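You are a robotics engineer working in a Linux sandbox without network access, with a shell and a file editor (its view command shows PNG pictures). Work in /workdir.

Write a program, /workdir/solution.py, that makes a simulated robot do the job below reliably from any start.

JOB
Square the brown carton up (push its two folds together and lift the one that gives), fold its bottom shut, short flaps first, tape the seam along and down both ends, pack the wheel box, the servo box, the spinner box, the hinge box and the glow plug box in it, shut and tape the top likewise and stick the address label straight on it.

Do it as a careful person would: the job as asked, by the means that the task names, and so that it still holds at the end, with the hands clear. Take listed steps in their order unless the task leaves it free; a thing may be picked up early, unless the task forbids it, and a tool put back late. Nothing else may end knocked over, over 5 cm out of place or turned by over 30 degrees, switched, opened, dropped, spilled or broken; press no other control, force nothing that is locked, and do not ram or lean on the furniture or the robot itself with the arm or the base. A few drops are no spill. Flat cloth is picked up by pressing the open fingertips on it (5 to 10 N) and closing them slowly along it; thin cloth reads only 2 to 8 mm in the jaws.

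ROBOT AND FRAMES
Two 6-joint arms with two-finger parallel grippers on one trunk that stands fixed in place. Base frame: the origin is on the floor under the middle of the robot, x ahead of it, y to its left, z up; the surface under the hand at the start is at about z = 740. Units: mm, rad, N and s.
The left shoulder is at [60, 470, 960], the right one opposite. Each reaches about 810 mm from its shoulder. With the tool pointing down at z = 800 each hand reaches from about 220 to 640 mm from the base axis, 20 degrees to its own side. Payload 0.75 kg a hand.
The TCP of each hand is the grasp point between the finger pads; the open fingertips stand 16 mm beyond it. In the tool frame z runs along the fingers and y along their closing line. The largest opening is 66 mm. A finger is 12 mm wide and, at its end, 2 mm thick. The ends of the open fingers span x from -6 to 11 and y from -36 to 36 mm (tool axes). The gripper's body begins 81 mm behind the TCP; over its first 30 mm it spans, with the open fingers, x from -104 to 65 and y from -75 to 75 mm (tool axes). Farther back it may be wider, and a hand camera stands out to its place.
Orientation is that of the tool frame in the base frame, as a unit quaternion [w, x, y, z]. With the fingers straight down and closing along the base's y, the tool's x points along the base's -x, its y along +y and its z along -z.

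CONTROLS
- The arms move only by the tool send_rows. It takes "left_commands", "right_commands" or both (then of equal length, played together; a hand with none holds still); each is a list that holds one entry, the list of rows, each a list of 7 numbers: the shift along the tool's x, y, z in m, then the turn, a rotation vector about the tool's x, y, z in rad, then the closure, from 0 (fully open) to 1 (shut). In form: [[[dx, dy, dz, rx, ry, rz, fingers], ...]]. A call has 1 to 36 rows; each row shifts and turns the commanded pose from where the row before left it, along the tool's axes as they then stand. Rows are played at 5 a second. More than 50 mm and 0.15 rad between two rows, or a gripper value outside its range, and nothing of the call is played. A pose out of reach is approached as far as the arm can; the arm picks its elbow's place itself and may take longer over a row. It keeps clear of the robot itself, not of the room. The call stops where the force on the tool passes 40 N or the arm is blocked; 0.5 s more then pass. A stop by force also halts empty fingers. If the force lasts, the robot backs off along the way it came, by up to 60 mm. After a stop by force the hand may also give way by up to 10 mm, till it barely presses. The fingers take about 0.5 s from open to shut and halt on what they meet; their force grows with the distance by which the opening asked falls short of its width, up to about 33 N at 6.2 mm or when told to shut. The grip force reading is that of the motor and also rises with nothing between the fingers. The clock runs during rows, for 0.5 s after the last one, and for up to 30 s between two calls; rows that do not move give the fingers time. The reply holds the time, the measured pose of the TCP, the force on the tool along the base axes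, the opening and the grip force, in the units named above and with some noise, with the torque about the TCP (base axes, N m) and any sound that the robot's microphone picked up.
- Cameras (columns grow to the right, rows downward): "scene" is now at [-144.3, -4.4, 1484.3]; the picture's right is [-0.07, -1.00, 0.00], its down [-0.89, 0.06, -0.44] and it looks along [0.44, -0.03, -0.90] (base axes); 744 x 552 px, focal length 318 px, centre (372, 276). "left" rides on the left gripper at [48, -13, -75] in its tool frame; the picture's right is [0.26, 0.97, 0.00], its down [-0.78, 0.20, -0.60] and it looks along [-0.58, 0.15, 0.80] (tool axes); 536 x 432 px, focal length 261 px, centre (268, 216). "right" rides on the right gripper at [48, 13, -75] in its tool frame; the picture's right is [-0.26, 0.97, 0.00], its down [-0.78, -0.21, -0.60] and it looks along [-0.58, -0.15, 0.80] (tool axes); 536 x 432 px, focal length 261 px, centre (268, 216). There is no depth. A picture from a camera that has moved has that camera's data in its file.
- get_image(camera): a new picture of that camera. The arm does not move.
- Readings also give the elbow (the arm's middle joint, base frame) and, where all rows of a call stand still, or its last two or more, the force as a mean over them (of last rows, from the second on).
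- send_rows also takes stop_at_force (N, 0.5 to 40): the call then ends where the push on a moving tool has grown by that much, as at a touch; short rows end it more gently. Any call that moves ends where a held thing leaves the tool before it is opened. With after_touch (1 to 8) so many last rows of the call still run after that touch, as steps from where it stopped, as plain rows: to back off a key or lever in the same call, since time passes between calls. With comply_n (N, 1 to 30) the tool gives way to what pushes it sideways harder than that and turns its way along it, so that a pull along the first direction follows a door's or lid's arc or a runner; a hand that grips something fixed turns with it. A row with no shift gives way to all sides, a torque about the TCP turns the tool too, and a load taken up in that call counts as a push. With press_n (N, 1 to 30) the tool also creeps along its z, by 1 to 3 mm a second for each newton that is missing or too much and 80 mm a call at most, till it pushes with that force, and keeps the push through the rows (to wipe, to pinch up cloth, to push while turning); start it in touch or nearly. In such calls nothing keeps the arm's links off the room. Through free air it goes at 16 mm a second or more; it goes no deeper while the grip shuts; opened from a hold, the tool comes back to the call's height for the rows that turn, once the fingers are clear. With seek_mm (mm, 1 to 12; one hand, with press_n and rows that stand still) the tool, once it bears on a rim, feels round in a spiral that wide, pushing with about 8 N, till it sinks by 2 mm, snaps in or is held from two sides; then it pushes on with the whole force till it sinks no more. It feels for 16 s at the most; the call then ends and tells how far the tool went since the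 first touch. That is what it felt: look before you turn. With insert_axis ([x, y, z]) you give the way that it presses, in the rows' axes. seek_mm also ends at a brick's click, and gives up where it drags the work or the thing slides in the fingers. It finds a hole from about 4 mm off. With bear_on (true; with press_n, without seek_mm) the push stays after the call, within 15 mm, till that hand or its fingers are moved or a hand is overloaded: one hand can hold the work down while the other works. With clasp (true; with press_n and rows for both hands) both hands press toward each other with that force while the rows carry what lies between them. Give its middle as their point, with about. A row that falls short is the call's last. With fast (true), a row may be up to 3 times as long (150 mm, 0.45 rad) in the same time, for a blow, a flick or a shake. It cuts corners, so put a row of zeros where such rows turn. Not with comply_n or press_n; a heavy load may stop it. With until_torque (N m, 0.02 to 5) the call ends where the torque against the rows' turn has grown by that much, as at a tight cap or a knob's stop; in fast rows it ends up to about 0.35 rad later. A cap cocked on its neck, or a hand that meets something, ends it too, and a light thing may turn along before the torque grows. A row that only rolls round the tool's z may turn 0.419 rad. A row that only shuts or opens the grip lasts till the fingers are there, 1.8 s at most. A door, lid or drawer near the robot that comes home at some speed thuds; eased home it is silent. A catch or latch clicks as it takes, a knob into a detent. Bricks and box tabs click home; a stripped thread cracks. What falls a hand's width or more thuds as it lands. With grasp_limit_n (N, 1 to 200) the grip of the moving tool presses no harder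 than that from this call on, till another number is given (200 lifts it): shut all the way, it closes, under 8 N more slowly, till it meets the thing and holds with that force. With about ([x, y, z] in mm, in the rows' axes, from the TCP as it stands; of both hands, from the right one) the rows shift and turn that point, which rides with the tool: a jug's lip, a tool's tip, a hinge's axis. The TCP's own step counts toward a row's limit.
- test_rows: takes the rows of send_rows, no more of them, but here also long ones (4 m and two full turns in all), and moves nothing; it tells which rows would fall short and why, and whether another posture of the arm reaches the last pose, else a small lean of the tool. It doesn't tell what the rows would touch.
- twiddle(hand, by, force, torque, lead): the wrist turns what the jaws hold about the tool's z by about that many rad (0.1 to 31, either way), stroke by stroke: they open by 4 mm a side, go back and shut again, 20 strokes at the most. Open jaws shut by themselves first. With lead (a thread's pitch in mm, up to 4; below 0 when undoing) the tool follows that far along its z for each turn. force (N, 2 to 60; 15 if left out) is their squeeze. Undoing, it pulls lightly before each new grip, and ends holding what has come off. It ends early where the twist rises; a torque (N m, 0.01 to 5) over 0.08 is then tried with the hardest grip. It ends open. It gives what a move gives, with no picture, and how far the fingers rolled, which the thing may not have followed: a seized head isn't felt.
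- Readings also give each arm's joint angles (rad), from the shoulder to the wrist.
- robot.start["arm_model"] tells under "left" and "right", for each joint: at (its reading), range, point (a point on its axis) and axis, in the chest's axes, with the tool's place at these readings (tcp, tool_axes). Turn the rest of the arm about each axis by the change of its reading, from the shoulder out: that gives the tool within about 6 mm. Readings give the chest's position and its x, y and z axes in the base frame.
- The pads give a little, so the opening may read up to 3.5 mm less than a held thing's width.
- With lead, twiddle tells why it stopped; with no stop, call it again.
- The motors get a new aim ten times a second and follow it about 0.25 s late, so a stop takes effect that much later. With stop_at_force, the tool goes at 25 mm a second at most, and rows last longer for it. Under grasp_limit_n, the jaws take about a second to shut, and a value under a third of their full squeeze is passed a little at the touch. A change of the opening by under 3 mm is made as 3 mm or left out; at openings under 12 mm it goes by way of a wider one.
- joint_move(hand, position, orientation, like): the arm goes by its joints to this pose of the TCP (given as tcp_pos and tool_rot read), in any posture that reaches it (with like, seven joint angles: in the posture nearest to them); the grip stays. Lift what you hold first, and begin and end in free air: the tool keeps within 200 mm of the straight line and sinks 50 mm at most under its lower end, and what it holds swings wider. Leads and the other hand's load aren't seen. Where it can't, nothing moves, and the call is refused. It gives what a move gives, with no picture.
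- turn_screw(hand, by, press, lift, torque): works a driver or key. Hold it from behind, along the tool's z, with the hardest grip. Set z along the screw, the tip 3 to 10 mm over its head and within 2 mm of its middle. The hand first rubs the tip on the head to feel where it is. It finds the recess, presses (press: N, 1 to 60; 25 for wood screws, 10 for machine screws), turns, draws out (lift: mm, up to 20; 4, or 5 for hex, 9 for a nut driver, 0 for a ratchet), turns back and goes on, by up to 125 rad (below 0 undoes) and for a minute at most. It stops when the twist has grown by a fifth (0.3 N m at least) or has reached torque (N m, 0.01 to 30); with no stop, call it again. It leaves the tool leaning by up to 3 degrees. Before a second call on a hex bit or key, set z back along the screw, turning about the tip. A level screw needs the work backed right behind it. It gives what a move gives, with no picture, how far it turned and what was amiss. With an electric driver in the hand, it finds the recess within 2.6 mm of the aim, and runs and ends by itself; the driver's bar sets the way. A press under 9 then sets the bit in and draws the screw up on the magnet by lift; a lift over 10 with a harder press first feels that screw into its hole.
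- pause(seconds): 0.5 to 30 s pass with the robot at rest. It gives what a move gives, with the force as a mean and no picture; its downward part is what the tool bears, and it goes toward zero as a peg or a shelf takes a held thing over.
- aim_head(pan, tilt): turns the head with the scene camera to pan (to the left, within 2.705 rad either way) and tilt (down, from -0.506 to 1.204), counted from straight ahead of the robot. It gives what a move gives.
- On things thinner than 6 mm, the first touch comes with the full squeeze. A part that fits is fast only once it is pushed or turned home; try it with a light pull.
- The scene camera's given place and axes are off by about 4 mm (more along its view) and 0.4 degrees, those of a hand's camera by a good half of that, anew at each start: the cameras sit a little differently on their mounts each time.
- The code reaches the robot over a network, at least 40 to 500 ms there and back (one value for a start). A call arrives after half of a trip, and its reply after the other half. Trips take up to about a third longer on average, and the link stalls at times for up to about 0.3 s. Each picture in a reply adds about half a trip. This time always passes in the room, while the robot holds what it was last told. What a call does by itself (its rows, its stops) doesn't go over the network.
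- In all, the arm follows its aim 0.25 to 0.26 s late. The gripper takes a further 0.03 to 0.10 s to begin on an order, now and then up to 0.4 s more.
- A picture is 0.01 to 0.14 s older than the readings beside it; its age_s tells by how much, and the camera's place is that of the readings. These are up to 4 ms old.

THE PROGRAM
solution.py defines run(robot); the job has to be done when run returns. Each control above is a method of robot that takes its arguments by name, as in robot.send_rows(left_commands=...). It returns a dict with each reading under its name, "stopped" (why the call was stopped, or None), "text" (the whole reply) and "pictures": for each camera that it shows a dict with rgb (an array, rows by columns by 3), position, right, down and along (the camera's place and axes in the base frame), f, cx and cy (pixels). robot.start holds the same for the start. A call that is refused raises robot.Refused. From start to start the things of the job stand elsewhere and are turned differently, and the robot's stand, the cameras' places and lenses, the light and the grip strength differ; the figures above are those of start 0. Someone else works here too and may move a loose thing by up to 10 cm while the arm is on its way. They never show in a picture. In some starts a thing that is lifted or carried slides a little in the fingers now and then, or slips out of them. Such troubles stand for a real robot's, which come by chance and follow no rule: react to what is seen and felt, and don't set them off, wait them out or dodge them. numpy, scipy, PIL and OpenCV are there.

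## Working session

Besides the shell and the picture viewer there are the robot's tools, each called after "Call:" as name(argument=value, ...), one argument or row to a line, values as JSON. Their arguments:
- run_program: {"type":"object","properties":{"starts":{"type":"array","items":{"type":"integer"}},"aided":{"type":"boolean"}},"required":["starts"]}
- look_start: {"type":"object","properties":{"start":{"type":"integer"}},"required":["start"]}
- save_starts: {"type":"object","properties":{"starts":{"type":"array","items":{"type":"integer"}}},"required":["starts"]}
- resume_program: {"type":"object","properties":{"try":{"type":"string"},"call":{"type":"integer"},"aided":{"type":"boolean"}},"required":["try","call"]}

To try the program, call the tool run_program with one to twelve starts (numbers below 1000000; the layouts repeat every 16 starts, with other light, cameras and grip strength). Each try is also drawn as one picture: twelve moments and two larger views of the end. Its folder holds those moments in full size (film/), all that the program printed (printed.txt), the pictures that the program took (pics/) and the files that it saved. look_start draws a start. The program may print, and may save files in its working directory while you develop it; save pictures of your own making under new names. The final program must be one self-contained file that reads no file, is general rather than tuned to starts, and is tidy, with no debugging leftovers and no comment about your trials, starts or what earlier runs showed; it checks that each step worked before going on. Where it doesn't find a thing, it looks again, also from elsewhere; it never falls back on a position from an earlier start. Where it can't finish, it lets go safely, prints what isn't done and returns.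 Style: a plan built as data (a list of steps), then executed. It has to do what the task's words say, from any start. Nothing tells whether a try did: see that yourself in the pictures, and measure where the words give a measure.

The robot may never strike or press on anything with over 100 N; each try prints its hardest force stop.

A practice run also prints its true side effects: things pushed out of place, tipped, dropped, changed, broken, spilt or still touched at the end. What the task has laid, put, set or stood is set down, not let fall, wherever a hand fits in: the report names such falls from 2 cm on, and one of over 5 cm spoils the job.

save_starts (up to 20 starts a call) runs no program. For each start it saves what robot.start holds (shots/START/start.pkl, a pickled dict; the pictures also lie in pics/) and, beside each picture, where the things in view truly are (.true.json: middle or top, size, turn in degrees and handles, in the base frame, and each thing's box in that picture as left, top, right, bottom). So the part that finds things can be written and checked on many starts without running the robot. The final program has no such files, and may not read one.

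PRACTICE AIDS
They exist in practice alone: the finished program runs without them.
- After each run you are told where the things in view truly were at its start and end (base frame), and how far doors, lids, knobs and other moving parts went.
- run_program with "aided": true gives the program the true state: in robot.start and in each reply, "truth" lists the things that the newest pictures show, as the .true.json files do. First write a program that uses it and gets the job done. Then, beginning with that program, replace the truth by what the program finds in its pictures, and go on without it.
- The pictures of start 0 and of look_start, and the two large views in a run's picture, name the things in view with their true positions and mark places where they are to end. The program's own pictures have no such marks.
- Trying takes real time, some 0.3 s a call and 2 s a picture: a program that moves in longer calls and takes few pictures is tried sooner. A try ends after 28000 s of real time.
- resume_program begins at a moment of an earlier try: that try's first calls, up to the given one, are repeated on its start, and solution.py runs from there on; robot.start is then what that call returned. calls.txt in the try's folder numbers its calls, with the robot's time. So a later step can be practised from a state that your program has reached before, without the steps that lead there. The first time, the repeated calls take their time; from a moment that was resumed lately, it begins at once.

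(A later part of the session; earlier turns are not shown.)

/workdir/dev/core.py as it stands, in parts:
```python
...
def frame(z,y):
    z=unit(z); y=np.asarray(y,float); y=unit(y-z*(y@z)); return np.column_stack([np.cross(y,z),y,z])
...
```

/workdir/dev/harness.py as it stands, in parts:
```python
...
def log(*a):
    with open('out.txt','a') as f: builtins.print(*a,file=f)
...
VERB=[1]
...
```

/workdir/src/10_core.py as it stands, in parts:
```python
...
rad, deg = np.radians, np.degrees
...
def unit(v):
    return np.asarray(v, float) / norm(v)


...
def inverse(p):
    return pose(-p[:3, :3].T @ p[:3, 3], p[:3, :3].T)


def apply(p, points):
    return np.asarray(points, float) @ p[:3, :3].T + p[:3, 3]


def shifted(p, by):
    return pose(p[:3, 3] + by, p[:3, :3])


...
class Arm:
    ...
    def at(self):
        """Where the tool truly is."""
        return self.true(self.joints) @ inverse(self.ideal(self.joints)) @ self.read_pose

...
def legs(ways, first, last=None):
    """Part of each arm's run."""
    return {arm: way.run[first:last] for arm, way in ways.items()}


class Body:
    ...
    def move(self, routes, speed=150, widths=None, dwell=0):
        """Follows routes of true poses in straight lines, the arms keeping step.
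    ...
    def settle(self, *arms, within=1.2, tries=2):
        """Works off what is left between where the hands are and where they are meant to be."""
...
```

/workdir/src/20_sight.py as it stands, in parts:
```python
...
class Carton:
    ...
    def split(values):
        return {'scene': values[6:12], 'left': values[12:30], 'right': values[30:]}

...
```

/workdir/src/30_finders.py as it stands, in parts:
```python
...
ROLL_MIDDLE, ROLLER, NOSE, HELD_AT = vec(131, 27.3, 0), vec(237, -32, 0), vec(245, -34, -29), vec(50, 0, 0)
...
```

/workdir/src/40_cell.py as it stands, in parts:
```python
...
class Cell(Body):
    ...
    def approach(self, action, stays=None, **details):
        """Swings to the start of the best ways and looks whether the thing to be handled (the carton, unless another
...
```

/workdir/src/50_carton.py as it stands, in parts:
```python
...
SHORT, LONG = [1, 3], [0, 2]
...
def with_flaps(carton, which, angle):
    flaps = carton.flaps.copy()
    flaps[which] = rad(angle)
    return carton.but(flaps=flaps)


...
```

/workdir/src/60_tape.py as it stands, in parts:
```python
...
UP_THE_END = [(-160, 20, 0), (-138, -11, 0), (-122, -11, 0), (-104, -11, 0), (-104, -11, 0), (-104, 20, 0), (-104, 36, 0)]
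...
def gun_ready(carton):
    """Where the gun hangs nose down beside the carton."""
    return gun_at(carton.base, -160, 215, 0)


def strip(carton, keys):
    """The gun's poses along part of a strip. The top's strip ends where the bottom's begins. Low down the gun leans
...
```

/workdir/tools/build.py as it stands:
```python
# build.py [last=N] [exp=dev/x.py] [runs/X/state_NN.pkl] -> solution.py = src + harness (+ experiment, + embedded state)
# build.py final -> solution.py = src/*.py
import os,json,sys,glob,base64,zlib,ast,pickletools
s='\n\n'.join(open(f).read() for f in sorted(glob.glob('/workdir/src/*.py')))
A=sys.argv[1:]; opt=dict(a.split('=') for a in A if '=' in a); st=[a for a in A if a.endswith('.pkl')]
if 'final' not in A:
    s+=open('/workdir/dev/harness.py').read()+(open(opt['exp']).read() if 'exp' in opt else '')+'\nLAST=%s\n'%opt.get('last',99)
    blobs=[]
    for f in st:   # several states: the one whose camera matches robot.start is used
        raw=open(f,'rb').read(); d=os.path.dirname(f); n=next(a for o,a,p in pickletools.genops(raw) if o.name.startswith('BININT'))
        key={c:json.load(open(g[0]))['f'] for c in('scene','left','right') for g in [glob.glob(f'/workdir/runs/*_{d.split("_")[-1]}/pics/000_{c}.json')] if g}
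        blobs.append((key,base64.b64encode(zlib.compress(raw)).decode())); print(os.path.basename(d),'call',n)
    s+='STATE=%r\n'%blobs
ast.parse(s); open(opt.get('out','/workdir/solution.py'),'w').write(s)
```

```bash
cd /workdir; cat tools/brief; cat > tools/over <<'E'
#!/bin/bash
# over RUN : failure overview
for d in /workdir/runs/$(printf %03d $1)_start*; do echo "## $(basename $d)"; awk '/^==/{h=$2" "$3" "$4" "$5; next} /TROUBLE|CHECK FAILED|GAVE UP|Traceback|Error|^END|   gun |   held|   on |   tape/{print "  ["h"]" $0}' $d/out.txt | sed 's/array//g; s/  */ /g' | grep -v "${V:-XXXX}" | cut -c1-${W:-170}; done
E
chmod +x tools/over; tools/over 74
```

```text
#!/bin/bash
# brief RUN START [from-step [to-step]] : log without moves (M=1 keeps them, L=1 keeps looks)
f=/workdir/runs/$(printf %03d $((10#$1)))_start$2/out.txt; a=${3:-0}; b=${4:-99}
awk -v a=$a -v b=$b -v M=$M -v L=$L 'BEGIN{s=a} /^== /{s=$2} s>=a&&s<=b{ if(/^    m /&&M=="")next; if(/^    look/&&L=="")next; if(/^   way/&&M=="")next; print}' $f | sed 's/  */ /g; s/\[ /[/g; s/ \]/]/g; s/'"'"'//g; s/\. / /g; s/\.\]/]/g' | cut -c1-${W:-210}
## 074_start32
 [2 make room for] TROUBLE a move was cut short: stopped in row 3 (left hand): the held thing left the tool; the commanded pose is now the measured one
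 [2 make room for] CHECK FAILED make room for the carton
 [5 fold the short] CHECK FAILED fold the short bottom flaps
 [7 take the tape] gun (([ 0.4, -0.5, -7.2]), ([-0. , -0.7, 0. ]))
 [8 tape the bottom] tape [213 213 213 215 212 213 211 211 210 211 208 144 119 103]
 [8 tape the bottom] CHECK FAILED tape the bottom
 [8 tape the bottom] gun (([ 0.8, -2.9, -0.6]), ([-0. , 0.7, -0. ]))
 [8 tape the bottom] tape [217 212 216 213 212 211 212 208 213 212 208 182 185 175]
 [10 make sure of] tape [151 147 143]
 [21 take the tape] gun (([ 1. , -1.3, -2.6]), ([ 0. , -1.5, 0. ]))
 [22 tape the top] tape [217 211 215 215 211 210 208 210 207 205 206 130 110 99]
 [22 tape the top] CHECK FAILED tape the top
 [22 tape the top] gun (([ 0.5, -0.7, -13.6]), ([ 0. , 4.3, -0. ]))
 [22 tape the top] tape [213 210 212 212 210 212 210 210 207 205 205 174 169 161]
 [24 make sure of] tape [146 143 146]
 [25 take the label] held 1.4658904186261714 -0.6204891654237117 0.029280936514732184 0.9811320754716981
 [26 stick it on] on -2.2574442819857774 34.26695287506951 -0.41587781409328356 1.0
 [27 take the hands]END 386 881s
## 074_start33
 [7 take the tape] gun (([-1.2, 2.1, -9.8]), ([0. , 2.5, 0. ]))
 [8 tape the bottom] tape [ 0 0 213 217 214 213 213 212 213 214 214 126 101 99]
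 [8 tape the bottom] CHECK FAILED tape the bottom
 [8 tape the bottom] gun (([ 0.5, -2.7, -6.9]), ([ 0. , 2.8, -0. ]))
 [8 tape the bottom] tape [ 0 0 215 214 213 211 212 214 216 214 215 202 196 191]
 [10 make sure of] tape [100 95 99]
 [10 make sure of] CHECK FAILED make sure of the bottom tape's hidden end
 [10 make sure of] gun (([ -2.5, 2.2, -26.9]), ([0. , 6.7, 0. ]))
 [10 make sure of] tape [ 94 94 100]
 [10 make sure of] CHECK FAILED make sure of the bottom tape's hidden end
 [10 make sure of] gun (([ -1. , 0.9, -12.4]), ([-0. , 3.4, 0. ]))
 [10 make sure of] tape [ 97 103 98]
 [10 make sure of] CHECK FAILED make sure of the bottom tape's hidden end
 [10 make sure of]GAVE UP make sure of the bottom tape's hidden end it has not worked
## 074_start35
 [7 take the tape] gun (([-1.4, 2. , -2.8]), ([ 0., -2., 0.]))
 [8 tape the bottom] tape [218 219 215 218 213 215 214 214 214 214 214 197 190 190]
 [10 make sure of] tape [ 96 102 97]
 [10 make sure of] CHECK FAILED make sure of the bottom tape's hidden end
 [10 make sure of] gun (([ -0.2, 1. , -14.1]), ([ 0. , 2.5, -0. ]))
 [10 make sure of] tape [104 104 98]
 [10 make sure of] CHECK FAILED make sure of the bottom tape's hidden end
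 [10 make sure of] gun (([ 0.4, 0.5, -3.6]), ([ 0. , -1.2, 0. ]))
 [10 make sure of] tape [ 97 104 97]
 [10 make sure of] CHECK FAILED make sure of the bottom tape's hidden end
 [10 make sure of]GAVE UP make sure of the bottom tape's hidden end it has not worked
## 074_start36
 [4 stand it bottom] TROUBLE the fingers have missed the flap
 [4 stand it bottom] CHECK FAILED stand it bottom up
 [7 take the tape] gun (([-1.2, 2.9, 0. ]), ([ 0., -1., -0.]))
 [8 tape the bottom] tape [ 0 217 211 214 212 213 213 214 214 213 215 188 180 176]
 [10 make sure of] tape [157 160 162]
 [21 take the tape] gun (([-1.4, 2.8, 1.1]), ([-0. , -1.5, 0. ]))
 [22 tape the top] tape [216 215 218 214 218 214 219 215 214 217 218 114 100 98]
 [22 tape the top] CHECK FAILED tape the top
 [22 tape the top] gun (([-0.4, 0.1, -2.3]), ([ 0. , 1.5, -0. ]))
 [22 tape the top] tape [219 216 216 217 215 216 215 217 216 211 215 191 190 191]
 [24 make sure of] tape [170 177 178]
 [25 take the label] held 6.521095347538508 -2.6264651827795373 0.5962354463445138 1.0
 [26 stick it on] on 0.1625616373502048 35.760924307045585 0.38572312320159313 1.0
 [27 take the hands]END 369 862s
## 074_start38
 [3 square the carton] TROUBLE a move was cut short: stopped in row 25 (right hand): the force on the tool passed its limit at 40 N (the readings are from after the stop)
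 [3 square the carton] CHECK FAILED square the carton up
 [7 take the tape] gun (([-0.9, 2. , -6.2]), ([ 0. , -0.4, -0. ]))
 [8 tape the bottom] tape [223 220 214 221 218 209 213 214 216 211 217 197 187 191]
 [10 make sure of] tape [155 158 149]
 [16 pack the hinge] TROUBLE a move was cut short: stopped in row 7 (left hand): the held thing left the tool; the commanded pose is now the measured one
 [16 pack the hinge] CHECK FAILED pack the hinge box
 [16 pack the hinge] TROUBLE the hinge box keeps turning up elsewhere
 [16 pack the hinge] CHECK FAILED pack the hinge box
 [16 pack the hinge] TROUBLE the hinge box keeps turning up elsewhere
 [16 pack the hinge] CHECK FAILED pack the hinge box
 [16 pack the hinge]GAVE UP pack the hinge box the hinge box keeps turning up elsewhere
## 074_start39
 [7 take the tape] gun (([ -0.5, 0.8, -21.1]), ([-0. , 2.7, 0. ]))
 [8 tape the bottom] tape [227 0 0 0 210 218 215 214 215 218 217 197 199 195]
 [10 make sure of] tape [164 160 151]
 [21 take the tape] gun (([ -1. , 1.5, -23.4]), ([-0. , 3.2, -0. ]))
 [22 tape the top] tape [221 215 218 211 215 215 213 215 215 219 218 186 191 190]
 [24 make sure of] tape [142 141 149]
 [25 take the label] held 4.578569486711105 -5.181911967681999 -0.13303065060272978 1.0
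 [26 stick it on] on -1.4113315730375326 33.53968618282944 0.5743157261107057 1.0
 [27 take the hands]END 278 632s
## 074_start40
 [7 take the tape] gun (([-0.5, 1.4, 0.1]), ([ 0. , -1.5, 0. ]))
 [8 tape the bottom] tape [222 216 215 217 215 215 215 217 215 219 216 122 101 98]
 [8 tape the bottom] CHECK FAILED tape the bottom
 [8 tape the bottom] gun (([ 3.5, -4.9, -4.3]), ([-0. , 2.3, -0. ]))
 [8 tape the bottom] tape [220 222 219 215 213 212 214 212 217 216 215 199 193 192]
 [10 make sure of] tape [161 159 158]
 [14 pack the servo] TROUBLE the fingers have missed the servo box
 [14 pack the servo] CHECK FAILED pack the servo box
 [21 take the tape] gun (([-0.3, 2.3, -4.5]), ([-0. , -0.1, -0. ]))
 [22 tape the top] tape [219 219 216 220 213 217 219 216 219 219 218 124 102 99]
 [22 tape the top] CHECK FAILED tape the top
 [22 tape the top] gun (([ 0. , -0.5, -3.8]), ([0. , 1.4, 0. ]))
 [22 tape the top] tape [219 216 220 222 215 217 216 217 218 219 219 200 197 194]
 [24 make sure of] tape [139 146 149]
 [25 take the label] held 1.485825507939844 4.462419873448478 0.26268845643019123 1.0
 [26 stick it on] on 0.5698090226687276 35.34810171440183 -0.18119102880046575 1.0
 [27 take the hands]END 385 932s
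## 074_start42
 [7 take the tape] gun (([-2.2, 3. , -1.1]), ([-0. , -1.8, 0. ]))
 [8 tape the bottom] tape [ 0 217 213 210 219 216 215 215 220 216 225 191 176 175]
 [10 make sure of] tape [162 162 166]
 [21 take the tape] gun (([-1.8, 2.2, 1. ]), ([-0., -2., 0.]))
 [22 tape the top] tape [223 218 218 222 216 210 222 217 217 223 219 114 101 100]
 [22 tape the top] CHECK FAILED tape the top
 [22 tape the top] gun (([-0.5, -0.3, -0.7]), ([-0. , 0.8, 0. ]))
 [22 tape the top] tape [221 226 217 219 217 218 215 219 219 218 223 199 197 198]
 [24 make sure of] tape [165 172 177]
 [25 take the label] held 1.5315422760751534 3.269479239913936 0.658881774569913 1.0
 [26 stick it on] on -1.9122052271092826 31.953077942020016 -0.7272041546992393 1.0
 [27 take the hands]END 357 852s
## 074_start43
 [2 make room for] TROUBLE the fingers have missed the servo box
 [2 make room for] CHECK FAILED make room for the carton
 [7 take the tape] gun (([ 1.4, -1.4, -20.9]), ([-0. , 4.2, 0. ]))
 [8 tape the bottom] tape [ 0 0 218 215 213 213 213 212 214 217 214 201 192 191]
 [10 make sure of] tape [140 138 147]
 [21 take the tape] gun (([ 1. , 0.2, -6.8]), ([ 0. , -0.3, -0. ]))
 [22 tape the top] tape [216 214 215 218 216 218 218 214 217 214 214 122 102 96]
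 [22 tape the top] CHECK FAILED tape the top
 [22 tape the top] gun (([-0.1, -1.5, -2.2]), ([-0. , 1.2, -0. ]))
 [22 tape the top] tape [218 216 214 215 217 213 213 217 216 214 214 127 106 104]
 [22 tape the top] CHECK FAILED tape the top
 [22 tape the top] gun (([ 3.1, -2.8, -2.1]), ([0. , 1.1, 0. ]))
 [22 tape the top] tape [217 217 218 216 216 218 215 217 220 215 216 127 104 99]
 [22 tape the top] CHECK FAILED tape the top
 [22 tape the top]GAVE UP tape the top it has not worked
## 074_start44
 [7 take the tape] gun (([ -1.8, 2.4, -20.5]), ([-0. , 3.1, 0. ]))
 [8 tape the bottom] tape [221 215 214 216 216 215 214 217 215 218 215 209 197 197]
 [10 make sure of] tape [ 99 99 100]
 [10 make sure of] CHECK FAILED make sure of the bottom tape's hidden end
 [10 make sure of] gun (([-3.4, 4.9, -5.3]), ([ 0. , -2.2, 0. ]))
 [10 make sure of] TROUBLE a move was cut short: stopped in row 36 (right hand): the force on the tool passed its limit at 40 N (the readings are from after the stop); th
 [10 make sure of] tape [0 0 0]
 [10 make sure of] CHECK FAILED make sure of the bottom tape's hidden end
 [10 make sure of] gun (([-5.6, -1.6, 54.7]), ([ 0. , -14.9, -0. ]))
 [10 make sure of] TROUBLE the right arm cannot reach [ 199. 116. 1034.]
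 [10 make sure of] tape [0 0 0]
 [10 make sure of] CHECK FAILED make sure of the bottom tape's hidden end
 [10 make sure of]GAVE UP make sure of the bottom tape's hidden end the right arm cannot reach [ 199. 116. 1034.]
 [10 make sure of] TROUBLE a move was cut short: stopped in row 36 (right hand): the force on the tool passed its limit at 40 N (the readings are from after the stop); th
## 074_start46
 [7 take the tape] gun (([ -1.6, 4.5, -12.8]), ([-0. , 1.6, 0. ]))
 [8 tape the bottom] tape [ 0 0 0 215 220 210 220 218 215 216 217 214 203 201]
 [10 make sure of] tape [142 144 147]
 [14 pack the servo] TROUBLE the fingers have missed the servo box
 [14 pack the servo] CHECK FAILED pack the servo box
 [21 take the tape] TROUBLE no way is found for the work with the gun
 [21 take the tape] CHECK FAILED take the tape gun for the top
 [21 take the tape] TROUBLE no way is found for the work with the gun
 [21 take the tape] CHECK FAILED take the tape gun for the top
 [21 take the tape] TROUBLE no way is found for the work with the gun
 [21 take the tape] CHECK FAILED take the tape gun for the top
 [21 take the tape]GAVE UP take the tape gun for the top no way is found for the work with the gun
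## 074_start47
 [7 take the tape] gun (([ -1.3, -0.6, -29.9]), ([-0. , 7.6, 0. ]))
 [8 tape the bottom] tape [218 214 214 212 210 212 210 211 213 213 215 207 199 196]
 [10 make sure of] tape [101 100 102]
 [10 make sure of] CHECK FAILED make sure of the bottom tape's hidden end
 [10 make sure of] gun (([ -0.6, -0.9, -23. ]), ([0. , 5.6, 0. ]))
 [10 make sure of] tape [ 98 101 99]
 [10 make sure of] CHECK FAILED make sure of the bottom tape's hidden end
 [10 make sure of] gun (([ 0.8, -1.8, -17.4]), ([ 0. , 3.8, -0. ]))
 [10 make sure of] tape [101 102 104]
 [10 make sure of] CHECK FAILED make sure of the bottom tape's hidden end
 [10 make sure of]GAVE UP make sure of the bottom tape's hidden end it has not worked
```

```bash
cd /workdir && for s in 35 47 42; do echo "#### $s"; M=1 L=1 W=190 tools/brief 74 $s 8 8 | head -40; done
```

```text
#### 35
== 8 tape the bottom (call 103, 224s, cpu 20)
 way hold_on_both_flaps l {tilt: 50, facing: 1} cost 2.2 slack 0.73 q5 0.43 q3 1.54 {}
 m 104 232s l[325 -51 994] e[0.6 0.4 -0.8] 0.3 F[-2 6 0] w66.1
 look v038s 105 bbf=46 bw=92 fbf=44 lbf=92 ltf=0 lw=87 rbf=92 rw=87 ton[317.0, -148.0, 866.0] -43.0 90
 m 106 235s l[325 -51 908] e[-0.1 -6 23.1] 2.6 F[-1 -2 15] w66.1
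 m 107 236s r[512 -223 1151] e[0.8 0.2 -11.3] 2.0 F[8 3 0] w21.8
 m 108 237s r[512 -223 1082] e[-1.9 -0.8 -7.4] 1.5 F[1 0 -1] w21.8
 m 109 238s r[512 -223 1082] e[0.3 -0.5 -5.1] 0.7 F[-1 0 -7] w21.8
 m 110 239s r[512 -223 1082] e[1.2 0.3 -3.5] 0.5 F[2 0 -6] w21.8
 TEXT 111 [heard: rip, snap, rip, rip]
 TEXT 112 [heard: rip]
 m 112 250s r[391 -115 1114] e[0 -0.8 12.3] 2.0 F[-1 -2 7] w21.8
 m 113 251s l[325 -31 968] e[1.4 -0.4 -3.1] 0.3 F[3 -6 -2] w66.1
 way hold_beside_the_seam l {lean: 0.6} cost 1.4 slack 0.61 q5 0.85 q3 1.31 {}
 m 114 254s l[404 -41 1039] e[1 -0.5 -0.4] 0.5 F[-2 6 1] w0.0
 m 116 257s l[386 -21 980] e[0.8 -0.2 -1.1] 0.3 F[-6 6 -1] w0.0
 m 117 259s l[386 -21 914] e[1.5 -2.6 15.5] 1.6 F[1 0 12] w0.0
 TEXT 118 [heard: rip, rip, rip, rip]
 m 119 270s r[137 111 1037] e[-2.1 1.6 -5.3] 2.1 F[2 -3 -3] w21.8
 TEXT 120 [heard: rip]
 m 121 280s r[199 56 1095] e[-3.9 1.3 -7] 1.0 F[0 2 -9] w22.0
 m 122 281s l[386 -21 980] e[1.1 -0.5 -1.6] 0.4 F[2 -4 -3] w0.0
 m 123 285s l[552 70 1139] e[0.2 -1.3 -2.9] 0.6 F[7 -4 -1] w0.0
 m 125 291s l[330 420 1080] e[0.3 0.6 2.5] 0.7 F[5 -1 1] w0.0
 TEXT 126 [heard: snap]
 m 126 296s r[512 -223 1197] e[0.3 0.7 -2.9] 0.2 F[-7 -2 -9] w21.8
 m 127 297s r[512 -223 1151] e[2.6 0.1 -5] 0.6 F[9 3 -1] w21.8
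 look v039s 128 bbf=90 bw=92 fbf=90 lbf=92 rtf=0 rw=87 ton[318.0, -149.0, 866.0] -43.0 90 ide[370.0, -92.0, 911.0] -43.0 None
 carton bottom up [374 -95] az 138 corner 86 [81 94 87 98] sup 0.90
 look v040s 129 bbf=90 bw=92 fbf=90 lbf=92 rtf=0 rw=87 ton[318.0, -149.0, 866.0] -43.0 90 ide[370.0, -92.0, 911.0] -43.0 None
 tape [218 219 215 218 213 215 214 214 214 214 214 197 190 190]
#### 47
== 8 tape the bottom (call 85, 187s, cpu 19)
 way hold_on_both_flaps l {tilt: 50, facing: 1} cost 2.2 slack 0.75 q5 0.45 q3 1.55 {}
 m 86 194s l[318 -51 994] e[1.6 -0.7 -1.8] 0.5 F[-3 6 0] w65.9
 look v035s 87 bbf=45 bw=92 fbf=45 lbf=93 lw=87 rbf=94 rw=87 ton[313.0, -149.0, 866.0] -42.0 90 ide[364.0, -92.0, 911.0] -42.0 None
 m 88 198s l[318 -51 908] e[1.9 -5.4 22.7] 2.7 F[1 -2 15] w65.9
 m 89 198s r[513 -218 1152] e[4 -4 -11.8] 1.4 F[-9 -4 -8] w21.8
 m 90 200s r[513 -218 1083] e[1.6 -4.9 -13.9] 2.1 F[2 1 -2] w21.8
 m 91 201s r[513 -218 1083] e[-0.3 -0 -9.1] 1.0 F[5 2 -5] w21.8
 m 92 202s r[513 -218 1083] e[-0.7 2.2 -2.6] 0.7 F[2 2 -8] w21.8
 TEXT 93 [heard: rip]
 TEXT 94 [heard: rip, rip]
 m 94 213s r[390 -112 1116] e[-0.5 0.6 13.8] 2.0 F[2 0 11] w21.8
 m 95 214s l[318 -31 968] e[1.8 -1.7 -2.6] 0.4 F[2 -7 -1] w65.9
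 way hold_beside_the_seam l {lean: 0.6} cost 1.3 slack 0.64 q5 0.83 q3 1.36 {}
 m 96 217s l[410 -38 1052] e[-0.9 -0.4 -2.9] 0.4 F[-4 5 2] w0.0
 m 98 220s l[378 -20 980] e[0.6 0.6 -3.7] 0.4 F[-7 6 -1] w0.0
 m 99 222s l[378 -20 914] e[0.7 -2.1 15.2] 1.5 F[0 1 12] w0.0
 TEXT 100 [heard: rip, rip, rip, rip]
 m 101 233s r[132 114 1040] e[-4.9 1.7 -6.2] 2.3 F[2 -7 -3] w21.8
 TEXT 102 [heard: rip]
 TEXT 103 [heard: snap]
 m 103 243s r[197 58 1099] e[-4.6 4.5 -5.8] 1.3 F[-1 2 -8] w22.7
 m 104 244s l[378 -20 980] e[-1.8 1 -2.6] 0.5 F[-1 0 -3] w0.0
 m 105 248s l[547 72 1136] e[-0.2 -2.1 -3.1] 0.2 F[7 -5 0] w0.0
 m 107 254s l[330 420 1080] e[0.8 -0.7 2.5] 0.7 F[5 -1 3] w0.0
 m 108 259s r[513 -218 1198] e[-1.2 3.3 2.8] 0.5 F[-8 -4 -11] w22.1
 m 109 260s r[513 -218 1152] e[0.9 3.9 0.1] 0.5 F[10 6 1] w22.0
 look v036s 110 bbf=90 bw=92 fbf=90 lbf=93 rtf=0 rw=87 ton[313.0, -149.0, 866.0] -42.0 90 ide[364.0, -92.0, 911.0] -42.0 None
 carton bottom up [367 -93] az 139 corner 86 [78 86 87 102] sup 0.90
 look v037s 111 bbf=90 bw=92 fbf=90 lbf=93 rtf=0 rw=87 ton[313.0, -149.0, 866.0] -42.0 90 ide[364.0, -92.0, 911.0] -42.0 None
 tape [218 214 214 212 210 212 210 211 213 213 215 207 199 196]
#### 42
== 8 tape the bottom (call 113, 245s, cpu 21)
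 way hold_on_both_flaps l {tilt: 42, facing: 1} cost 2.8 slack 0.25 q5 0.43 q3 1.35 {}
 m 114 248s l[471 -80 1124] e[3.3 -0.2 -4.7] 0.8 F[8 -7 -2] w66.0
 m 116 252s l[398 -27 995] e[-0.4 0.1 -3.5] 0.4 F[5 -9 0] w66.0
 look v037s 117 bbf=44 bw=92 fbf=44 ftf=0 lbf=91 ltf=0 lw=87 rbf=92 ton[388.0, -122.0, 866.0] -44.0 90
 m 118 255s l[398 -27 909] e[2.1 -4.2 21.9] 2.3 F[-2 2 14] w65.3
 m 119 256s r[579 -201 1150] e[4.5 -0.1 -15.2] 1.8 F[10 4 -2] w21.8
 m 120 258s r[579 -201 1081] e[2 -0.6 -10.7] 1.5 F[2 0 -1] w21.8
 m 121 259s r[579 -201 1081] e[2 -0.8 -13.3] 1.4 F[10 3 -2] w21.8
 m 122 260s r[579 -201 1081] e[0.9 -0 -4.8] 0.5 F[2 2 -8] w21.8
 TEXT 123 [heard: rip, rip, rip, rip]
 TEXT 124 [heard: rip]
 m 124 271s r[462 -90 1113] e[0.1 -1.5 13] 1.7 F[6 4 3] w21.8
 m 125 272s l[398 -7 969] e[0.2 -0.7 -1.5] 0.3 F[1 -2 -3] w66.0
 way hold_beside_the_seam l {lean: 0.6} cost 1.8 slack 0.45 q5 1.07 q3 0.99 {}
 m 126 274s l[496 -2 1009] e[-0.7 0.7 -2.8] 0.5 F[-5 7 1] w0.0
 m 128 278s l[458 2 980] e[0.2 -0.5 -2.7] 0.2 F[-9 7 -2] w0.0
 m 129 281s l[458 2 914] e[0.8 -4.2 14.3] 1.8 F[4 -2 12] w0.0
 TEXT 130 [heard: rip, rip, rip, rip]
 m 131 291s r[216 144 1036] e[-1.4 2.3 -4.6] 2.0 F[0 -9 -3] w21.8
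 TEXT 132 [heard: rip, rip]
 m 133 301s r[276 87 1093] e[-3.1 3.4 -8] 1.1 F[0 1 -8] w21.8
 m 134 303s l[458 2 980] e[-0.8 0 -5.1] 0.5 F[0 0 -4] w0.0
 m 135 305s l[330 420 1080] e[0.4 -2.1 2.8] 0.6 F[6 -2 2] w0.0
 TEXT 136 [heard: snap]
 m 136 310s r[579 -201 1196] e[-1.3 -1 -0.8] 0.4 F[-10 -4 -10] w21.8
 m 137 311s r[579 -201 1150] e[1.9 -0.6 -5.9] 0.5 F[11 4 -1] w21.8
 look v038s 138 bbf=90 fbf=90 ftf=1 lbf=91 lw=87 rtf=0 ton[385.0, -121.0, 866.0] -45.0 90 ide[439.0, -66.0, 911.0] -45.0 None
 carton bottom up [443 -69] az 136 corner 86 [85 98 96 93] sup 0.80
 look v039s 139 bbf=90 fbf=90 ftf=1 lbf=91 lw=87 rtf=0 ton[385.0, -121.0, 866.0] -45.0 90 ide[439.0, -66.0, 911.0] -45.0 None
 tape [0 217 213 210 219 216 215 215 220 216 225 191 176 175]
```

```bash
cd /workdir && cat > dev/x8.py <<'E'
def true_roller(cell):
    cell.robot.get_image(camera='scene'); T=cell.robot.truth; g=T.get('blue tape gun'); F=inverse(cell.carton.frame)
    if not g or not g.get('handles'): return 'no truth'
    h,c=apply(F,g['handles'][0]),apply(F,g['centre']); d=unit(c-h); z=unit(Y-d*(d@Y)); y=np.cross(z,d); a=np.arctan2(18.5,95.5)
    gx,gy=np.cos(a)*d-np.sin(a)*y,np.sin(a)*d+np.cos(a)*y
    roller=c+(237-95.5)*gx+(-32-18.5)*gy
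    w=T.get('brown carton inside') or {}; k=T.get('brown carton') or {}
    return f"true {roller.round()} lean {deg(np.arctan2(-gx[0],-gx[2])):.0f} cart {apply(F,k['centre']).round() if k else ''}"
def slow(cell,keys,speed=35,lift=0):
    right=cell.right
    for key in keys:
        cell.move({right: [shifted(gun, lift * Z) @ right.grasp for gun in strip(cell.carton, [key])]}, speed)
        g=inverse(cell.carton.frame)@right.at@inverse(right.grasp); read=apply(g,ROLLER)
        log('  key',key,'read',read.round(),'lean %.0f'%deg(np.arctan2(-g[0,0],-g[2,0])),'F',(cell.carton.frame[:3,:3].T@right.force).round(),'w',right.width,true_roller(cell))
def experiment(cell,number):
    VERB[0]=0
    left, right = cell.arms
    holding = cell.approach(hold_on_both_flaps)
    cell.move(legs(holding, 1), speed=50)
    cell.carton = with_flaps(cell.carton, LONG, 90)
    cell.move({right: gun_ready(cell.carton) @ right.grasp})
    slow(cell,UP_THE_END[:1], 120)
    cell.settle(right)
    slow(cell,[(-138,-11,0),(-130,-11,0),(-122,-11,0),(-113,-11,0),(-104,-11,0),(-104,-3,0),(-104,5,0),(-104,13,0),(-104,20,0),(-104,28,0),(-104,36,0),(-104,44,0),(-104,52,0),(-104,62,0),(-104,76,0),(-100,51,0)])
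E
python3 tools/build.py exp=dev/x8.py runs/074_start35/state_08.pkl runs/074_start47/state_08.pkl runs/074_start42/state_08.pkl
```

```text
074_start35 call 103
074_start47 call 85
074_start42 call 113
```

Call:
resume_program(
  try="074_start35",
  call=103,
  aided=true,
)

```text
start 35: the program ran to its end; ended at 264 s after 40 calls; force stops 0; side effects: sc carton back bottom is still touched; sc carton front bottom is still touched; sc gun is still touched; picture: runs/075_start35/film.png
truly, at the start (base frame, mm): brown carton middle [470.0, 40.0, 742.0], turned -90.0 degrees; wheel box middle [616.0, 362.0, 753.0], turned 79.0 degrees; brown carton inside top [425.0, 40.0, 818.0], turned -90.0 degrees; servo box middle [493.0, 215.0, 755.0], turned 139.0 degrees; spinner box middle [625.0, 265.0, 760.0], turned 112.0 degrees; hinge box middle [492.0, 381.0, 750.0], turned 158.0 degrees; glow plug box middle [406.0, 411.0, 751.0], turned 104.0 degrees; address label middle [605.0, -325.0, 815.0], turned -90.0 degrees; brown carton back bottom flap middle [381.0, -110.0, 751.0], turned to 0.0 degrees (shut 90.0, open 0.0); brown carton front bottom flap middle [381.0, 40.0, 742.0], turned to 0.0 degrees (shut 90.0, open 0.0); brown carton left bottom flap middle [385.0, 75.0, 748.0], turned to 0.0 degrees (shut 90.0, open 0.0); brown carton back wall middle [470.0, -110.0, 751.0], turned to 178.0 degrees (shut 90.0, open 0.0); brown carton left wall middle [470.0, 75.0, 748.0], turned to 2.0 degrees (shut 90.0, open 0.0); brown carton back top flap middle [559.0, -110.0, 751.0], turned to 0.0 degrees (shut 90.0, open 0.0); brown carton front top flap middle [559.0, 40.0, 742.0], turned to 0.0 degrees (shut 90.0, open 0.0); brown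 carton left top flap middle [555.0, 75.0, 748.0], turned to 0.0 degrees (shut 90.0, open 0.0)
truly, at the end (base frame, mm): brown carton middle [317.0, -147.0, 866.0], turned -43.0 degrees; wheel box middle [616.0, 362.0, 753.0], turned 79.0 degrees; brown carton inside top [369.0, -91.0, 911.0], turned -43.0 degrees; servo box middle [517.0, 232.0, 755.0], turned 143.0 degrees; spinner box middle [625.0, 265.0, 760.0], turned 112.0 degrees; hinge box middle [492.0, 381.0, 750.0], turned 158.0 degrees; glow plug box middle [406.0, 411.0, 751.0], turned 104.0 degrees; address label middle [605.0, -325.0, 815.0], turned -90.0 degrees; brown carton left bottom flap middle [316.0, -44.0, 912.0], turned to 92.0 degrees (shut 90.0, open 0.0); brown carton front bottom flap middle [343.0, -119.0, 917.0], turned to 90.4 degrees (shut 90.0, open 0.0); brown carton back bottom flap middle [400.0, -67.0, 917.0], turned to 90.4 degrees (shut 90.0, open 0.0); blue tape gun middle [480.0, -192.0, 1071.0], turned 83.0 degrees; brown carton left wall middle [290.0, -17.0, 866.0], turned to 87.6 degrees (shut 90.0, open 0.0); brown carton left top flap middle [290.0, -17.0, 781.0], turned to 0.0 degrees (shut 90.0, open 0.0); brown carton front top flap middle [318.0, -147.0, 778.0], turned to 1.4 degrees (shut 90.0, open 0.0); carton leaflet middle [677.0, -15.0, 885.0], turned -90.0 degrees
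truly, parts that move: brown carton back bottom flap turns from 90 (shut) to 0 (open) degrees: 0 at the start, -6.3 to 90.4 on the way, 90.4 at the end; brown carton front bottom flap turns from 90 (shut) to 0 (open) degrees: 0 at the start, -1.4 to 90.4 on the way, 90.4 at the end; brown carton left bottom flap turns from 90 (shut) to 0 (open) degrees: 0 at the start, 0 to 153.8 on the way, 92 at the end; brown carton back wall turns from 90 (shut) to 0 (open) degrees: 178 at the start, 45 to 178 on the way, 92.4 at the end; brown carton left wall turns from 90 (shut) to 0 (open) degrees: 2 at the start, 2 to 135 on the way, 87.6 at the end; brown carton back top flap turns from 90 (shut) to 0 (open) degrees: 0 at the start, 0 to 5.6 on the way, 2 at the end; brown carton front top flap turns from 90 (shut) to 0 (open) degrees: 0 at the start, -1.4 to 2.8 on the way, 1.4 at the end; brown carton left top flap turns from 90 (shut) to 0 (open) degrees: 0 at the start, 0 to 0 on the way, 0 at the end
```

Call:
resume_program(
  try="074_start47",
  call=85,
  aided=true,
)

```text
start 47: the program ran to its end; ended at 227 s after 40 calls; force stops 0; side effects: sc carton back bottom is still touched; sc carton front bottom is still touched; sc gun is still touched; picture: runs/076_start47/film.png
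truly, at the start (base frame, mm): brown carton middle [470.0, 90.0, 742.0], turned -90.0 degrees; wheel box middle [593.0, 424.0, 753.0], turned 84.0 degrees; brown carton inside top [425.0, 90.0, 818.0], turned -90.0 degrees; servo box middle [423.0, 299.0, 755.0], turned -132.0 degrees; spinner box middle [333.0, 334.0, 760.0], turned -58.0 degrees; hinge box middle [342.0, 470.0, 750.0], turned 83.0 degrees; glow plug box middle [435.0, 464.0, 751.0], turned 82.0 degrees; address label middle [605.0, -275.0, 815.0], turned -90.0 degrees; brown carton back bottom flap middle [381.0, -60.0, 751.0], turned to 0.0 degrees (shut 90.0, open 0.0); brown carton back wall middle [470.0, -60.0, 751.0], turned to 178.0 degrees (shut 90.0, open 0.0); brown carton front bottom flap middle [381.0, 90.0, 742.0], turned to 0.0 degrees (shut 90.0, open 0.0); brown carton left bottom flap middle [385.0, 125.0, 748.0], turned to 0.0 degrees (shut 90.0, open 0.0); brown carton back top flap middle [559.0, -60.0, 751.0], turned to 0.0 degrees (shut 90.0, open 0.0); brown carton left wall middle [470.0, 125.0, 748.0], turned to 2.0 degrees (shut 90.0, open 0.0); brown carton front top flap middle [559.0, 90.0, 742.0], turned to 0.0 degrees (shut 90.0, open 0.0); brown carton left top flap middle [555.0, 125.0, 748.0], turned to 0.0 degrees (shut 90.0, open 0.0)
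truly, at the end (base frame, mm): brown carton middle [313.0, -149.0, 866.0], turned -42.0 degrees; wheel box middle [593.0, 424.0, 753.0], turned 84.0 degrees; brown carton inside top [364.0, -92.0, 911.0], turned -42.0 degrees; servo box middle [423.0, 299.0, 755.0], turned -132.0 degrees; spinner box middle [333.0, 334.0, 760.0], turned -58.0 degrees; hinge box middle [342.0, 470.0, 750.0], turned 83.0 degrees; glow plug box middle [435.0, 464.0, 751.0], turned 82.0 degrees; address label middle [605.0, -275.0, 815.0], turned -90.0 degrees; brown carton left bottom flap middle [310.0, -46.0, 911.0], turned to 93.3 degrees (shut 90.0, open 0.0); brown carton front bottom flap middle [338.0, -120.0, 917.0], turned to 90.4 degrees (shut 90.0, open 0.0); brown carton back bottom flap middle [394.0, -67.0, 917.0], turned to 90.4 degrees (shut 90.0, open 0.0); brown carton left wall middle [283.0, -19.0, 866.0], turned to 87.4 degrees (shut 90.0, open 0.0); blue tape gun middle [476.0, -186.0, 1073.0], turned 33.0 degrees; brown carton left top flap middle [283.0, -19.0, 781.0], turned to 0.0 degrees (shut 90.0, open 0.0); brown carton front top flap middle [314.0, -148.0, 778.0], turned to 1.6 degrees (shut 90.0, open 0.0); carton leaflet middle [677.0, 35.0, 885.0], turned -90.0 degrees
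truly, parts that move: brown carton back bottom flap turns from 90 (shut) to 0 (open) degrees: 0 at the start, -3.7 to 90.4 on the way, 90.4 at the end; brown carton back wall turns from 90 (shut) to 0 (open) degrees: 178 at the start, 45 to 178 on the way, 92.6 at the end; brown carton front bottom flap turns from 90 (shut) to 0 (open) degrees: 0 at the start, -0.4 to 90.4 on the way, 90.4 at the end; brown carton left bottom flap turns from 90 (shut) to 0 (open) degrees: 0 at the start, 0 to 155.8 on the way, 93.3 at the end; brown carton back top flap turns from 90 (shut) to 0 (open) degrees: 0 at the start, 0 to 7.3 on the way, 1.4 at the end; brown carton left wall turns from 90 (shut) to 0 (open) degrees: 2 at the start, 2 to 135 on the way, 87.4 at the end; brown carton front top flap turns from 90 (shut) to 0 (open) degrees: 0 at the start, -1.3 to 2 on the way, 1.6 at the end; brown carton left top flap turns from 90 (shut) to 0 (open) degrees: 0 at the start, 0 to 0 on the way, 0 at the end
```

```bash
cd /workdir; for r in "75 35" "76 47"; do W=170 tools/brief $r; done
```

```text
 key (-160, 20, 0) read [-159 6 13] lean -0 F [-1 0 0] w 21.8 true [-152 10 14] lean -1 cart [6 78 0]
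 key (-138, -11, 0) read [-138 -0 -14] lean -0 F [-3 -7 -5] w 21.8 true [-132 4 -12] lean -0 cart [6 78 0]
 key (-130, -11, 0) read [-131 1 -14] lean -0 F [-6 -8 -4] w 21.8 true [-125 5 -12] lean -0 cart [6 78 0]
 key (-122, -11, 0) read [-131 1 -14] lean 1 F [-6 -7 -4] w 21.8 true [-123 4 -12] lean 1 cart [6 78 0]
 key (-113, -11, 0) read [-128 1 -14] lean 2 F [-8 -8 -4] w 21.8 true [-124 3 -13] lean 3 cart [6 78 0]
 key (-104, -11, 0) read [-123 0 -13] lean 3 F [-9 -8 -3] w 21.8 true [-124 3 -12] lean 5 cart [6 77 0]
 key (-104, -3, 0) read [-121 2 -7] lean 3 F [-5 -0 -9] w 21.8 true [-122 5 -6] lean 5 cart [8 79 1]
 key (-104, 5, 0) read [-120 2 1] lean 2 F [-4 -1 -8] w 21.8 true [-122 5 2] lean 5 cart [8 79 1]
 key (-104, 13, 0) read [-120 2 9] lean 2 F [-4 -1 -9] w 21.8 true [-120 6 10] lean 4 cart [9 78 1]
 key (-104, 20, 0) read [-119 3 16] lean 2 F [-4 -2 -9] w 21.8 true [-119 6 16] lean 4 cart [10 79 1]
 key (-104, 28, 0) read [-119 2 23] lean 2 F [-4 0 -9] w 21.8 true [-119 6 24] lean 4 cart [10 79 1]
 key (-104, 36, 0) read [-118 2 31] lean 2 F [-4 -1 -7] w 21.8 true [-119 6 32] lean 4 cart [10 79 1]
 TEXT 134 [heard: rip]
 key (-104, 44, 0) read [-117 2 39] lean 2 F [-5 -0 -9] w 21.8 true [-118 5 41] lean 4 cart [11 80 1]
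 key (-104, 52, 0) read [-117 2 48] lean 2 F [-4 -1 -8] w 21.8 true [-118 4 48] lean 4 cart [11 80 1]
 TEXT 138 [heard: rip]
 key (-104, 62, 0) read [-115 1 61] lean 2 F [-2 -1 -6] w 21.8 true [-113 3 64] lean 3 cart [6 77 0]
 key (-104, 76, 0) read [-102 -0 75] lean -0 F [1 1 -9] w 21.8 true [-100 4 76] lean 1 cart [6 77 0]
 key (-100, 51, 0) read [-100 -9 63] lean -0 F [-3 -5 9] w 21.8 true [-93 2 64] lean -1 cart [6 77 0]
 key (-160, 20, 0) read [-163 9 7] lean -0 F [-1 -2 -2] w 21.8 true [-160 12 7] lean -0 cart [3 77 0]
 key (-138, -11, 0) read [-134 -3 -12] lean -0 F [-4 -9 -2] w 21.8 true [-130 -2 -11] lean -1 cart [3 77 0]
 key (-130, -11, 0) read [-130 -4 -12] lean -0 F [-5 -9 -3] w 21.8 true [-126 -1 -11] lean -0 cart [3 77 0]
 key (-122, -11, 0) read [-129 -2 -12] lean 1 F [-7 -9 -3] w 21.8 true [-125 -2 -11] lean 1 cart [3 77 0]
 key (-113, -11, 0) read [-125 -2 -11] lean 2 F [-7 -8 -3] w 21.8 true [-126 -3 -11] lean 3 cart [3 77 0]
 key (-104, -11, 0) read [-119 -3 -11] lean 2 F [-9 -9 -2] w 22.1 true [-126 -3 -12] lean 6 cart [4 78 0]
 key (-104, -3, 0) read [-117 -1 -6] lean 2 F [-4 0 -9] w 22.1 true [-123 -0 -6] lean 5 cart [5 79 1]
 key (-104, 5, 0) read [-116 -2 3] lean 2 F [-5 -1 -10] w 22.1 true [-124 -2 2] lean 6 cart [6 79 1]
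 key (-104, 13, 0) read [-116 -2 11] lean 2 F [-4 -1 -9] w 22.1 true [-124 -2 10] lean 6 cart [6 79 1]
 key (-104, 20, 0) read [-115 -2 18] lean 2 F [-4 -1 -9] w 22.1 true [-122 -4 18] lean 5 cart [6 79 1]
 key (-104, 28, 0) read [-115 -2 27] lean 2 F [-3 -0 -9] w 22.1 true [-123 -4 27] lean 5 cart [7 79 1]
 key (-104, 36, 0) read [-114 -1 36] lean 2 F [-4 -1 -9] w 22.1 true [-123 -1 35] lean 6 cart [7 79 1]
 key (-104, 44, 0) read [-114 -1 43] lean 2 F [-3 -1 -9] w 22.1 true [-120 -2 43] lean 5 cart [7 79 1]
 key (-104, 52, 0) read [-113 -2 51] lean 2 F [-3 -0 -8] w 22.1 true [-122 -3 52] lean 5 cart [7 79 1]
 key (-104, 62, 0) read [-111 -4 61] lean 1 F [-3 -1 -7] w 22.1 true [-119 -2 60] lean 5 cart [3 77 0]
 key (-104, 76, 0) read [-100 -3 76] lean -0 F [2 6 -8] w 21.8 true [-99 -3 76] lean 0 cart [3 77 0]
 TEXT 124 [heard: rip]
 key (-100, 51, 0) read [-96 -8 65] lean -0 F [-3 -7 6] w 21.8 true [-93 -7 66] lean -0 cart [3 77 0]
```

```bash
cd /workdir && cat > tools/sounds <<'E'
#!/bin/bash
for d in /workdir/runs/$(printf %03d $1)_start${2:-*}; do awk -v n=$(basename $d) '/^==/{h=$2} /hold_on_both_flaps/{s=""; on=1} on&&/heard/{x=$0; sub(/.*heard: /,"",x); gsub(/[\]\x27, ]/,"",x); gsub(/rip/,"r",x); gsub(/snap/,"S",x); s=s x "."} on&&/^    m /&&/ r\[/{w=$NF; if(s!~/\|[^.]*$/&&s!="") s=s" "w"| "} /^   tape/{x=$0; gsub(/[\[\]]/," ",x); k=split(x,a," "); if(k>8) print n,h,s,"far",a[k-2],a[k-1],a[k]; else {if(h==10&&on||h==24&&on) print n,h,s; print "     near",a[2],a[3],a[4]}; on=0}' $d/out.txt; done
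E
chmod +x tools/sounds; tools/sounds 74
```

```text
074_start32 8 rrrr.rr. w21.7| rrrr. w21.7| S. w21.9|  far 144 119 103
074_start32 8 rrr.r. w21.7| r.rrrr. w21.7| r. w21.9| S. w21.8|  far 182 185 175
     near 151 147 143
074_start32 22 rrrr.r. w21.7| rrrr. w21.7| S. w21.7|  far 130 110 99
074_start32 22 rrrr.r. w21.7| rrrr. w21.7| rSr. w21.8| S. w21.7|  far 174 169 161
     near 146 143 146
074_start33 8 rr.r. w21.8| rrrr. w21.8| S. w22.8|  far 126 101 99
074_start33 8 r.rr. w21.8| rrrrr. w21.8| r.S. w23.2|  far 202 196 191
     near 100 95 99
074_start33 10 rr.r. w21.8| rrrr. w21.8| S. w23.3| 
     near 94 94 100
074_start33 10 rr.r. w21.8| rrrr. w21.8| S. w22.9| 
     near 97 103 98
074_start35 8 rSrr.r. w21.8| rrrr. w21.8| r. w22.0| S. w21.8|  far 197 190 190
     near 96 102 97
074_start35 10 rSrr.r. w21.8| rrrrr. w21.8| rr. w22.0| S. w22.0| 
     near 104 104 98
074_start35 10 rSrr.r. w21.8| rrrrr. w21.8| rr. w22.0| S. w21.8| 
     near 97 104 97
074_start36 8 rrr.r. w21.8| rrrrr. w21.8| r. w22.4| S. w22.0|  far 188 180 176
     near 157 160 162
074_start36 22 rrrr.r. w21.8| rrrr. w21.8| S. w22.4|  far 114 100 98
074_start36 22 rSrrrr.r. w21.8| rrrr. w21.8| rSrS. w22.4|  far 191 190 191
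     near 170 177 178
074_start38 8 rr.r. w21.8| rrrr. w21.8| rr.S. w21.8|  far 197 187 191
     near 155 158 149
074_start39 8 rrr.r. w21.7| rrrrr. w21.7| rr.S. w22.4|  far 197 199 195
     near 164 160 151
074_start39 22 rrrr.r. w21.7| rrrr. w21.7| rSrS. w22.0|  far 186 191 190
     near 142 141 149
074_start40 8 rrrr.r. w21.7| rrrrr. w21.7| S. w21.7|  far 122 101 98
074_start40 8 rr.r. w21.7| r.rrrr. w21.7| rr. w21.9| S. w21.9|  far 199 193 192
     near 161 159 158
074_start40 22 rrrr.r. w21.7| rrrr. w21.7| S. w21.9|  far 124 102 99
074_start40 22 rrrr.r. w21.7| rrrr. w21.7| rrSr. w21.9| S. w21.9|  far 200 197 194
     near 139 146 149
074_start42 8 rrrr.r. w21.8| rrrr. w21.8| rr. w21.8| S. w21.8|  far 191 176 175
     near 162 162 166
074_start42 22 rrrr.r. w21.8| rrrr. w21.8| S. w22.1|  far 114 101 100
074_start42 22 rSrrrr.r. w21.8| rrrr. w21.8| rSrS. w22.1|  far 199 197 198
     near 165 172 177
074_start43 8 rrr.rr. w21.7| rrrr. w21.7| r. w22.3| S. w21.7|  far 201 192 191
     near 140 138 147
074_start43 22 rrrr.r. w21.7| rrrr. w21.7| S. w22.1|  far 122 102 96
074_start43 22 rrrr. w21.7| rrrrr. w21.7| S. w21.9|  far 127 106 104
074_start43 22 rrrr. w21.7| rrrrr. w21.7| S. w22.3|  far 127 104 99
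074_start44 8 rr.r. w21.8| rrrr. w21.8| rr. w22.0| S. w21.8|  far 209 197 197
     near 99 99 100
074_start44 10 rrr.r. w21.8| rrrr. w21.8| S. w22.0| 
     near 0 0 0
074_start44 10 rrr.r. w21.8| rS. w21.8| 
     near 0 0 0
074_start46 8 rrr.r. w21.6| rrrr. w21.6| rr.S. w22.0|  far 214 203 201
     near 142 144 147
074_start47 8 r.rr. w21.8| rrrr. w21.8| r.S. w22.7|  far 207 199 196
     near 101 100 102
074_start47 10 rr.r. w21.8| rrrrr. w21.8| r. w22.1| S. w22.1| 
     near 98 101 99
074_start47 10 rr.r. w21.8| rrrrr. w21.8| r.S. w23.2| 
     near 101 102 104
```

```bash
cd /workdir && python3 - <<'E'
s=open('dev/x8.py').read()
s=s[:s.index("    slow(cell,[(-138,-11,0),(-130")]+"""    slow(cell,[(-138,-11,0)])
    for s in (-104,-96,-88,-80,-72):
        slow(cell,[(s,-11,0),(s,8,0),(s,26,0),(s,44,0),(-140,44,0),(-140,-11,0)])
"""
s=s.replace("        log('  key'","        if key[0]>-135: log('  key'")
open('dev/x10.py','w').write(s)
E
python3 tools/build.py exp=dev/x10.py runs/074_start35/state_08.pkl runs/074_start47/state_08.pkl
```

```text
074_start35 call 103
074_start47 call 85
```

Call:
resume_program(
  try="074_start47",
  call=85,
  aided=true,
)

```text
start 47: the program ran to its end; ended at 266 s after 58 calls; force stops 0; side effects: sc carton back bottom is still touched; sc carton front bottom is still touched; sc gun is still touched; sc gun does not stay where it was left; picture: runs/077_start47/film.png
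truly, at the start (base frame, mm): brown carton middle [470.0, 90.0, 742.0], turned -90.0 degrees; wheel box middle [593.0, 424.0, 753.0], turned 84.0 degrees; brown carton inside top [425.0, 90.0, 818.0], turned -90.0 degrees; servo box middle [423.0, 299.0, 755.0], turned -132.0 degrees; spinner box middle [333.0, 334.0, 760.0], turned -58.0 degrees; hinge box middle [342.0, 470.0, 750.0], turned 83.0 degrees; glow plug box middle [435.0, 464.0, 751.0], turned 82.0 degrees; address label middle [605.0, -275.0, 815.0], turned -90.0 degrees; brown carton back bottom flap middle [381.0, -60.0, 751.0], turned to 0.0 degrees (shut 90.0, open 0.0); brown carton back wall middle [470.0, -60.0, 751.0], turned to 178.0 degrees (shut 90.0, open 0.0); brown carton front bottom flap middle [381.0, 90.0, 742.0], turned to 0.0 degrees (shut 90.0, open 0.0); brown carton left bottom flap middle [385.0, 125.0, 748.0], turned to 0.0 degrees (shut 90.0, open 0.0); brown carton back top flap middle [559.0, -60.0, 751.0], turned to 0.0 degrees (shut 90.0, open 0.0); brown carton left wall middle [470.0, 125.0, 748.0], turned to 2.0 degrees (shut 90.0, open 0.0); brown carton front top flap middle [559.0, 90.0, 742.0], turned to 0.0 degrees (shut 90.0, open 0.0); brown carton left top flap middle [555.0, 125.0, 748.0], turned to 0.0 degrees (shut 90.0, open 0.0)
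truly, at the end (base frame, mm): brown carton middle [313.0, -148.0, 866.0], turned -42.0 degrees; wheel box middle [593.0, 424.0, 753.0], turned 84.0 degrees; brown carton inside top [364.0, -91.0, 911.0], turned -42.0 degrees; servo box middle [423.0, 299.0, 755.0], turned -132.0 degrees; spinner box middle [333.0, 334.0, 760.0], turned -58.0 degrees; hinge box middle [342.0, 470.0, 750.0], turned 83.0 degrees; glow plug box middle [435.0, 464.0, 751.0], turned 82.0 degrees; address label middle [605.0, -275.0, 815.0], turned -90.0 degrees; brown carton front bottom flap middle [338.0, -120.0, 917.0], turned to 90.3 degrees (shut 90.0, open 0.0); brown carton back bottom flap middle [394.0, -66.0, 917.0], turned to 90.4 degrees (shut 90.0, open 0.0); brown carton left wall middle [283.0, -19.0, 866.0], turned to 87.4 degrees (shut 90.0, open 0.0); blue tape gun middle [506.0, -213.0, 991.0], turned -118.0 degrees; brown carton left top flap middle [283.0, -19.0, 781.0], turned to 0.0 degrees (shut 90.0, open 0.0); brown carton front top flap middle [314.0, -148.0, 778.0], turned to 1.3 degrees (shut 90.0, open 0.0); label feeder middle [631.0, -275.0, 777.0], turned -90.0 degrees; carton leaflet middle [677.0, 35.0, 885.0], turned -90.0 degrees
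truly, parts that move: brown carton back bottom flap turns from 90 (shut) to 0 (open) degrees: 0 at the start, 0 to 90.4 on the way, 90.4 at the end; brown carton back wall turns from 90 (shut) to 0 (open) degrees: 178 at the start, 92.5 to 178 on the way, 92.6 at the end; brown carton front bottom flap turns from 90 (shut) to 0 (open) degrees: 0 at the start, 0 to 90.4 on the way, 90.3 at the end; brown carton left bottom flap turns from 90 (shut) to 0 (open) degrees: 0 at the start, 0 to 93.3 on the way, 93.3 at the end; brown carton back top flap turns from 90 (shut) to 0 (open) degrees: 0 at the start, 0 to 1.4 on the way, 1.4 at the end; brown carton left wall turns from 90 (shut) to 0 (open) degrees: 2 at the start, 2 to 87.5 on the way, 87.4 at the end; brown carton front top flap turns from 90 (shut) to 0 (open) degrees: 0 at the start, 0 to 1.7 on the way, 1.3 at the end; brown carton left top flap turns from 90 (shut) to 0 (open) degrees: 0 at the start, 0 to 0 on the way, 0 at the end
```

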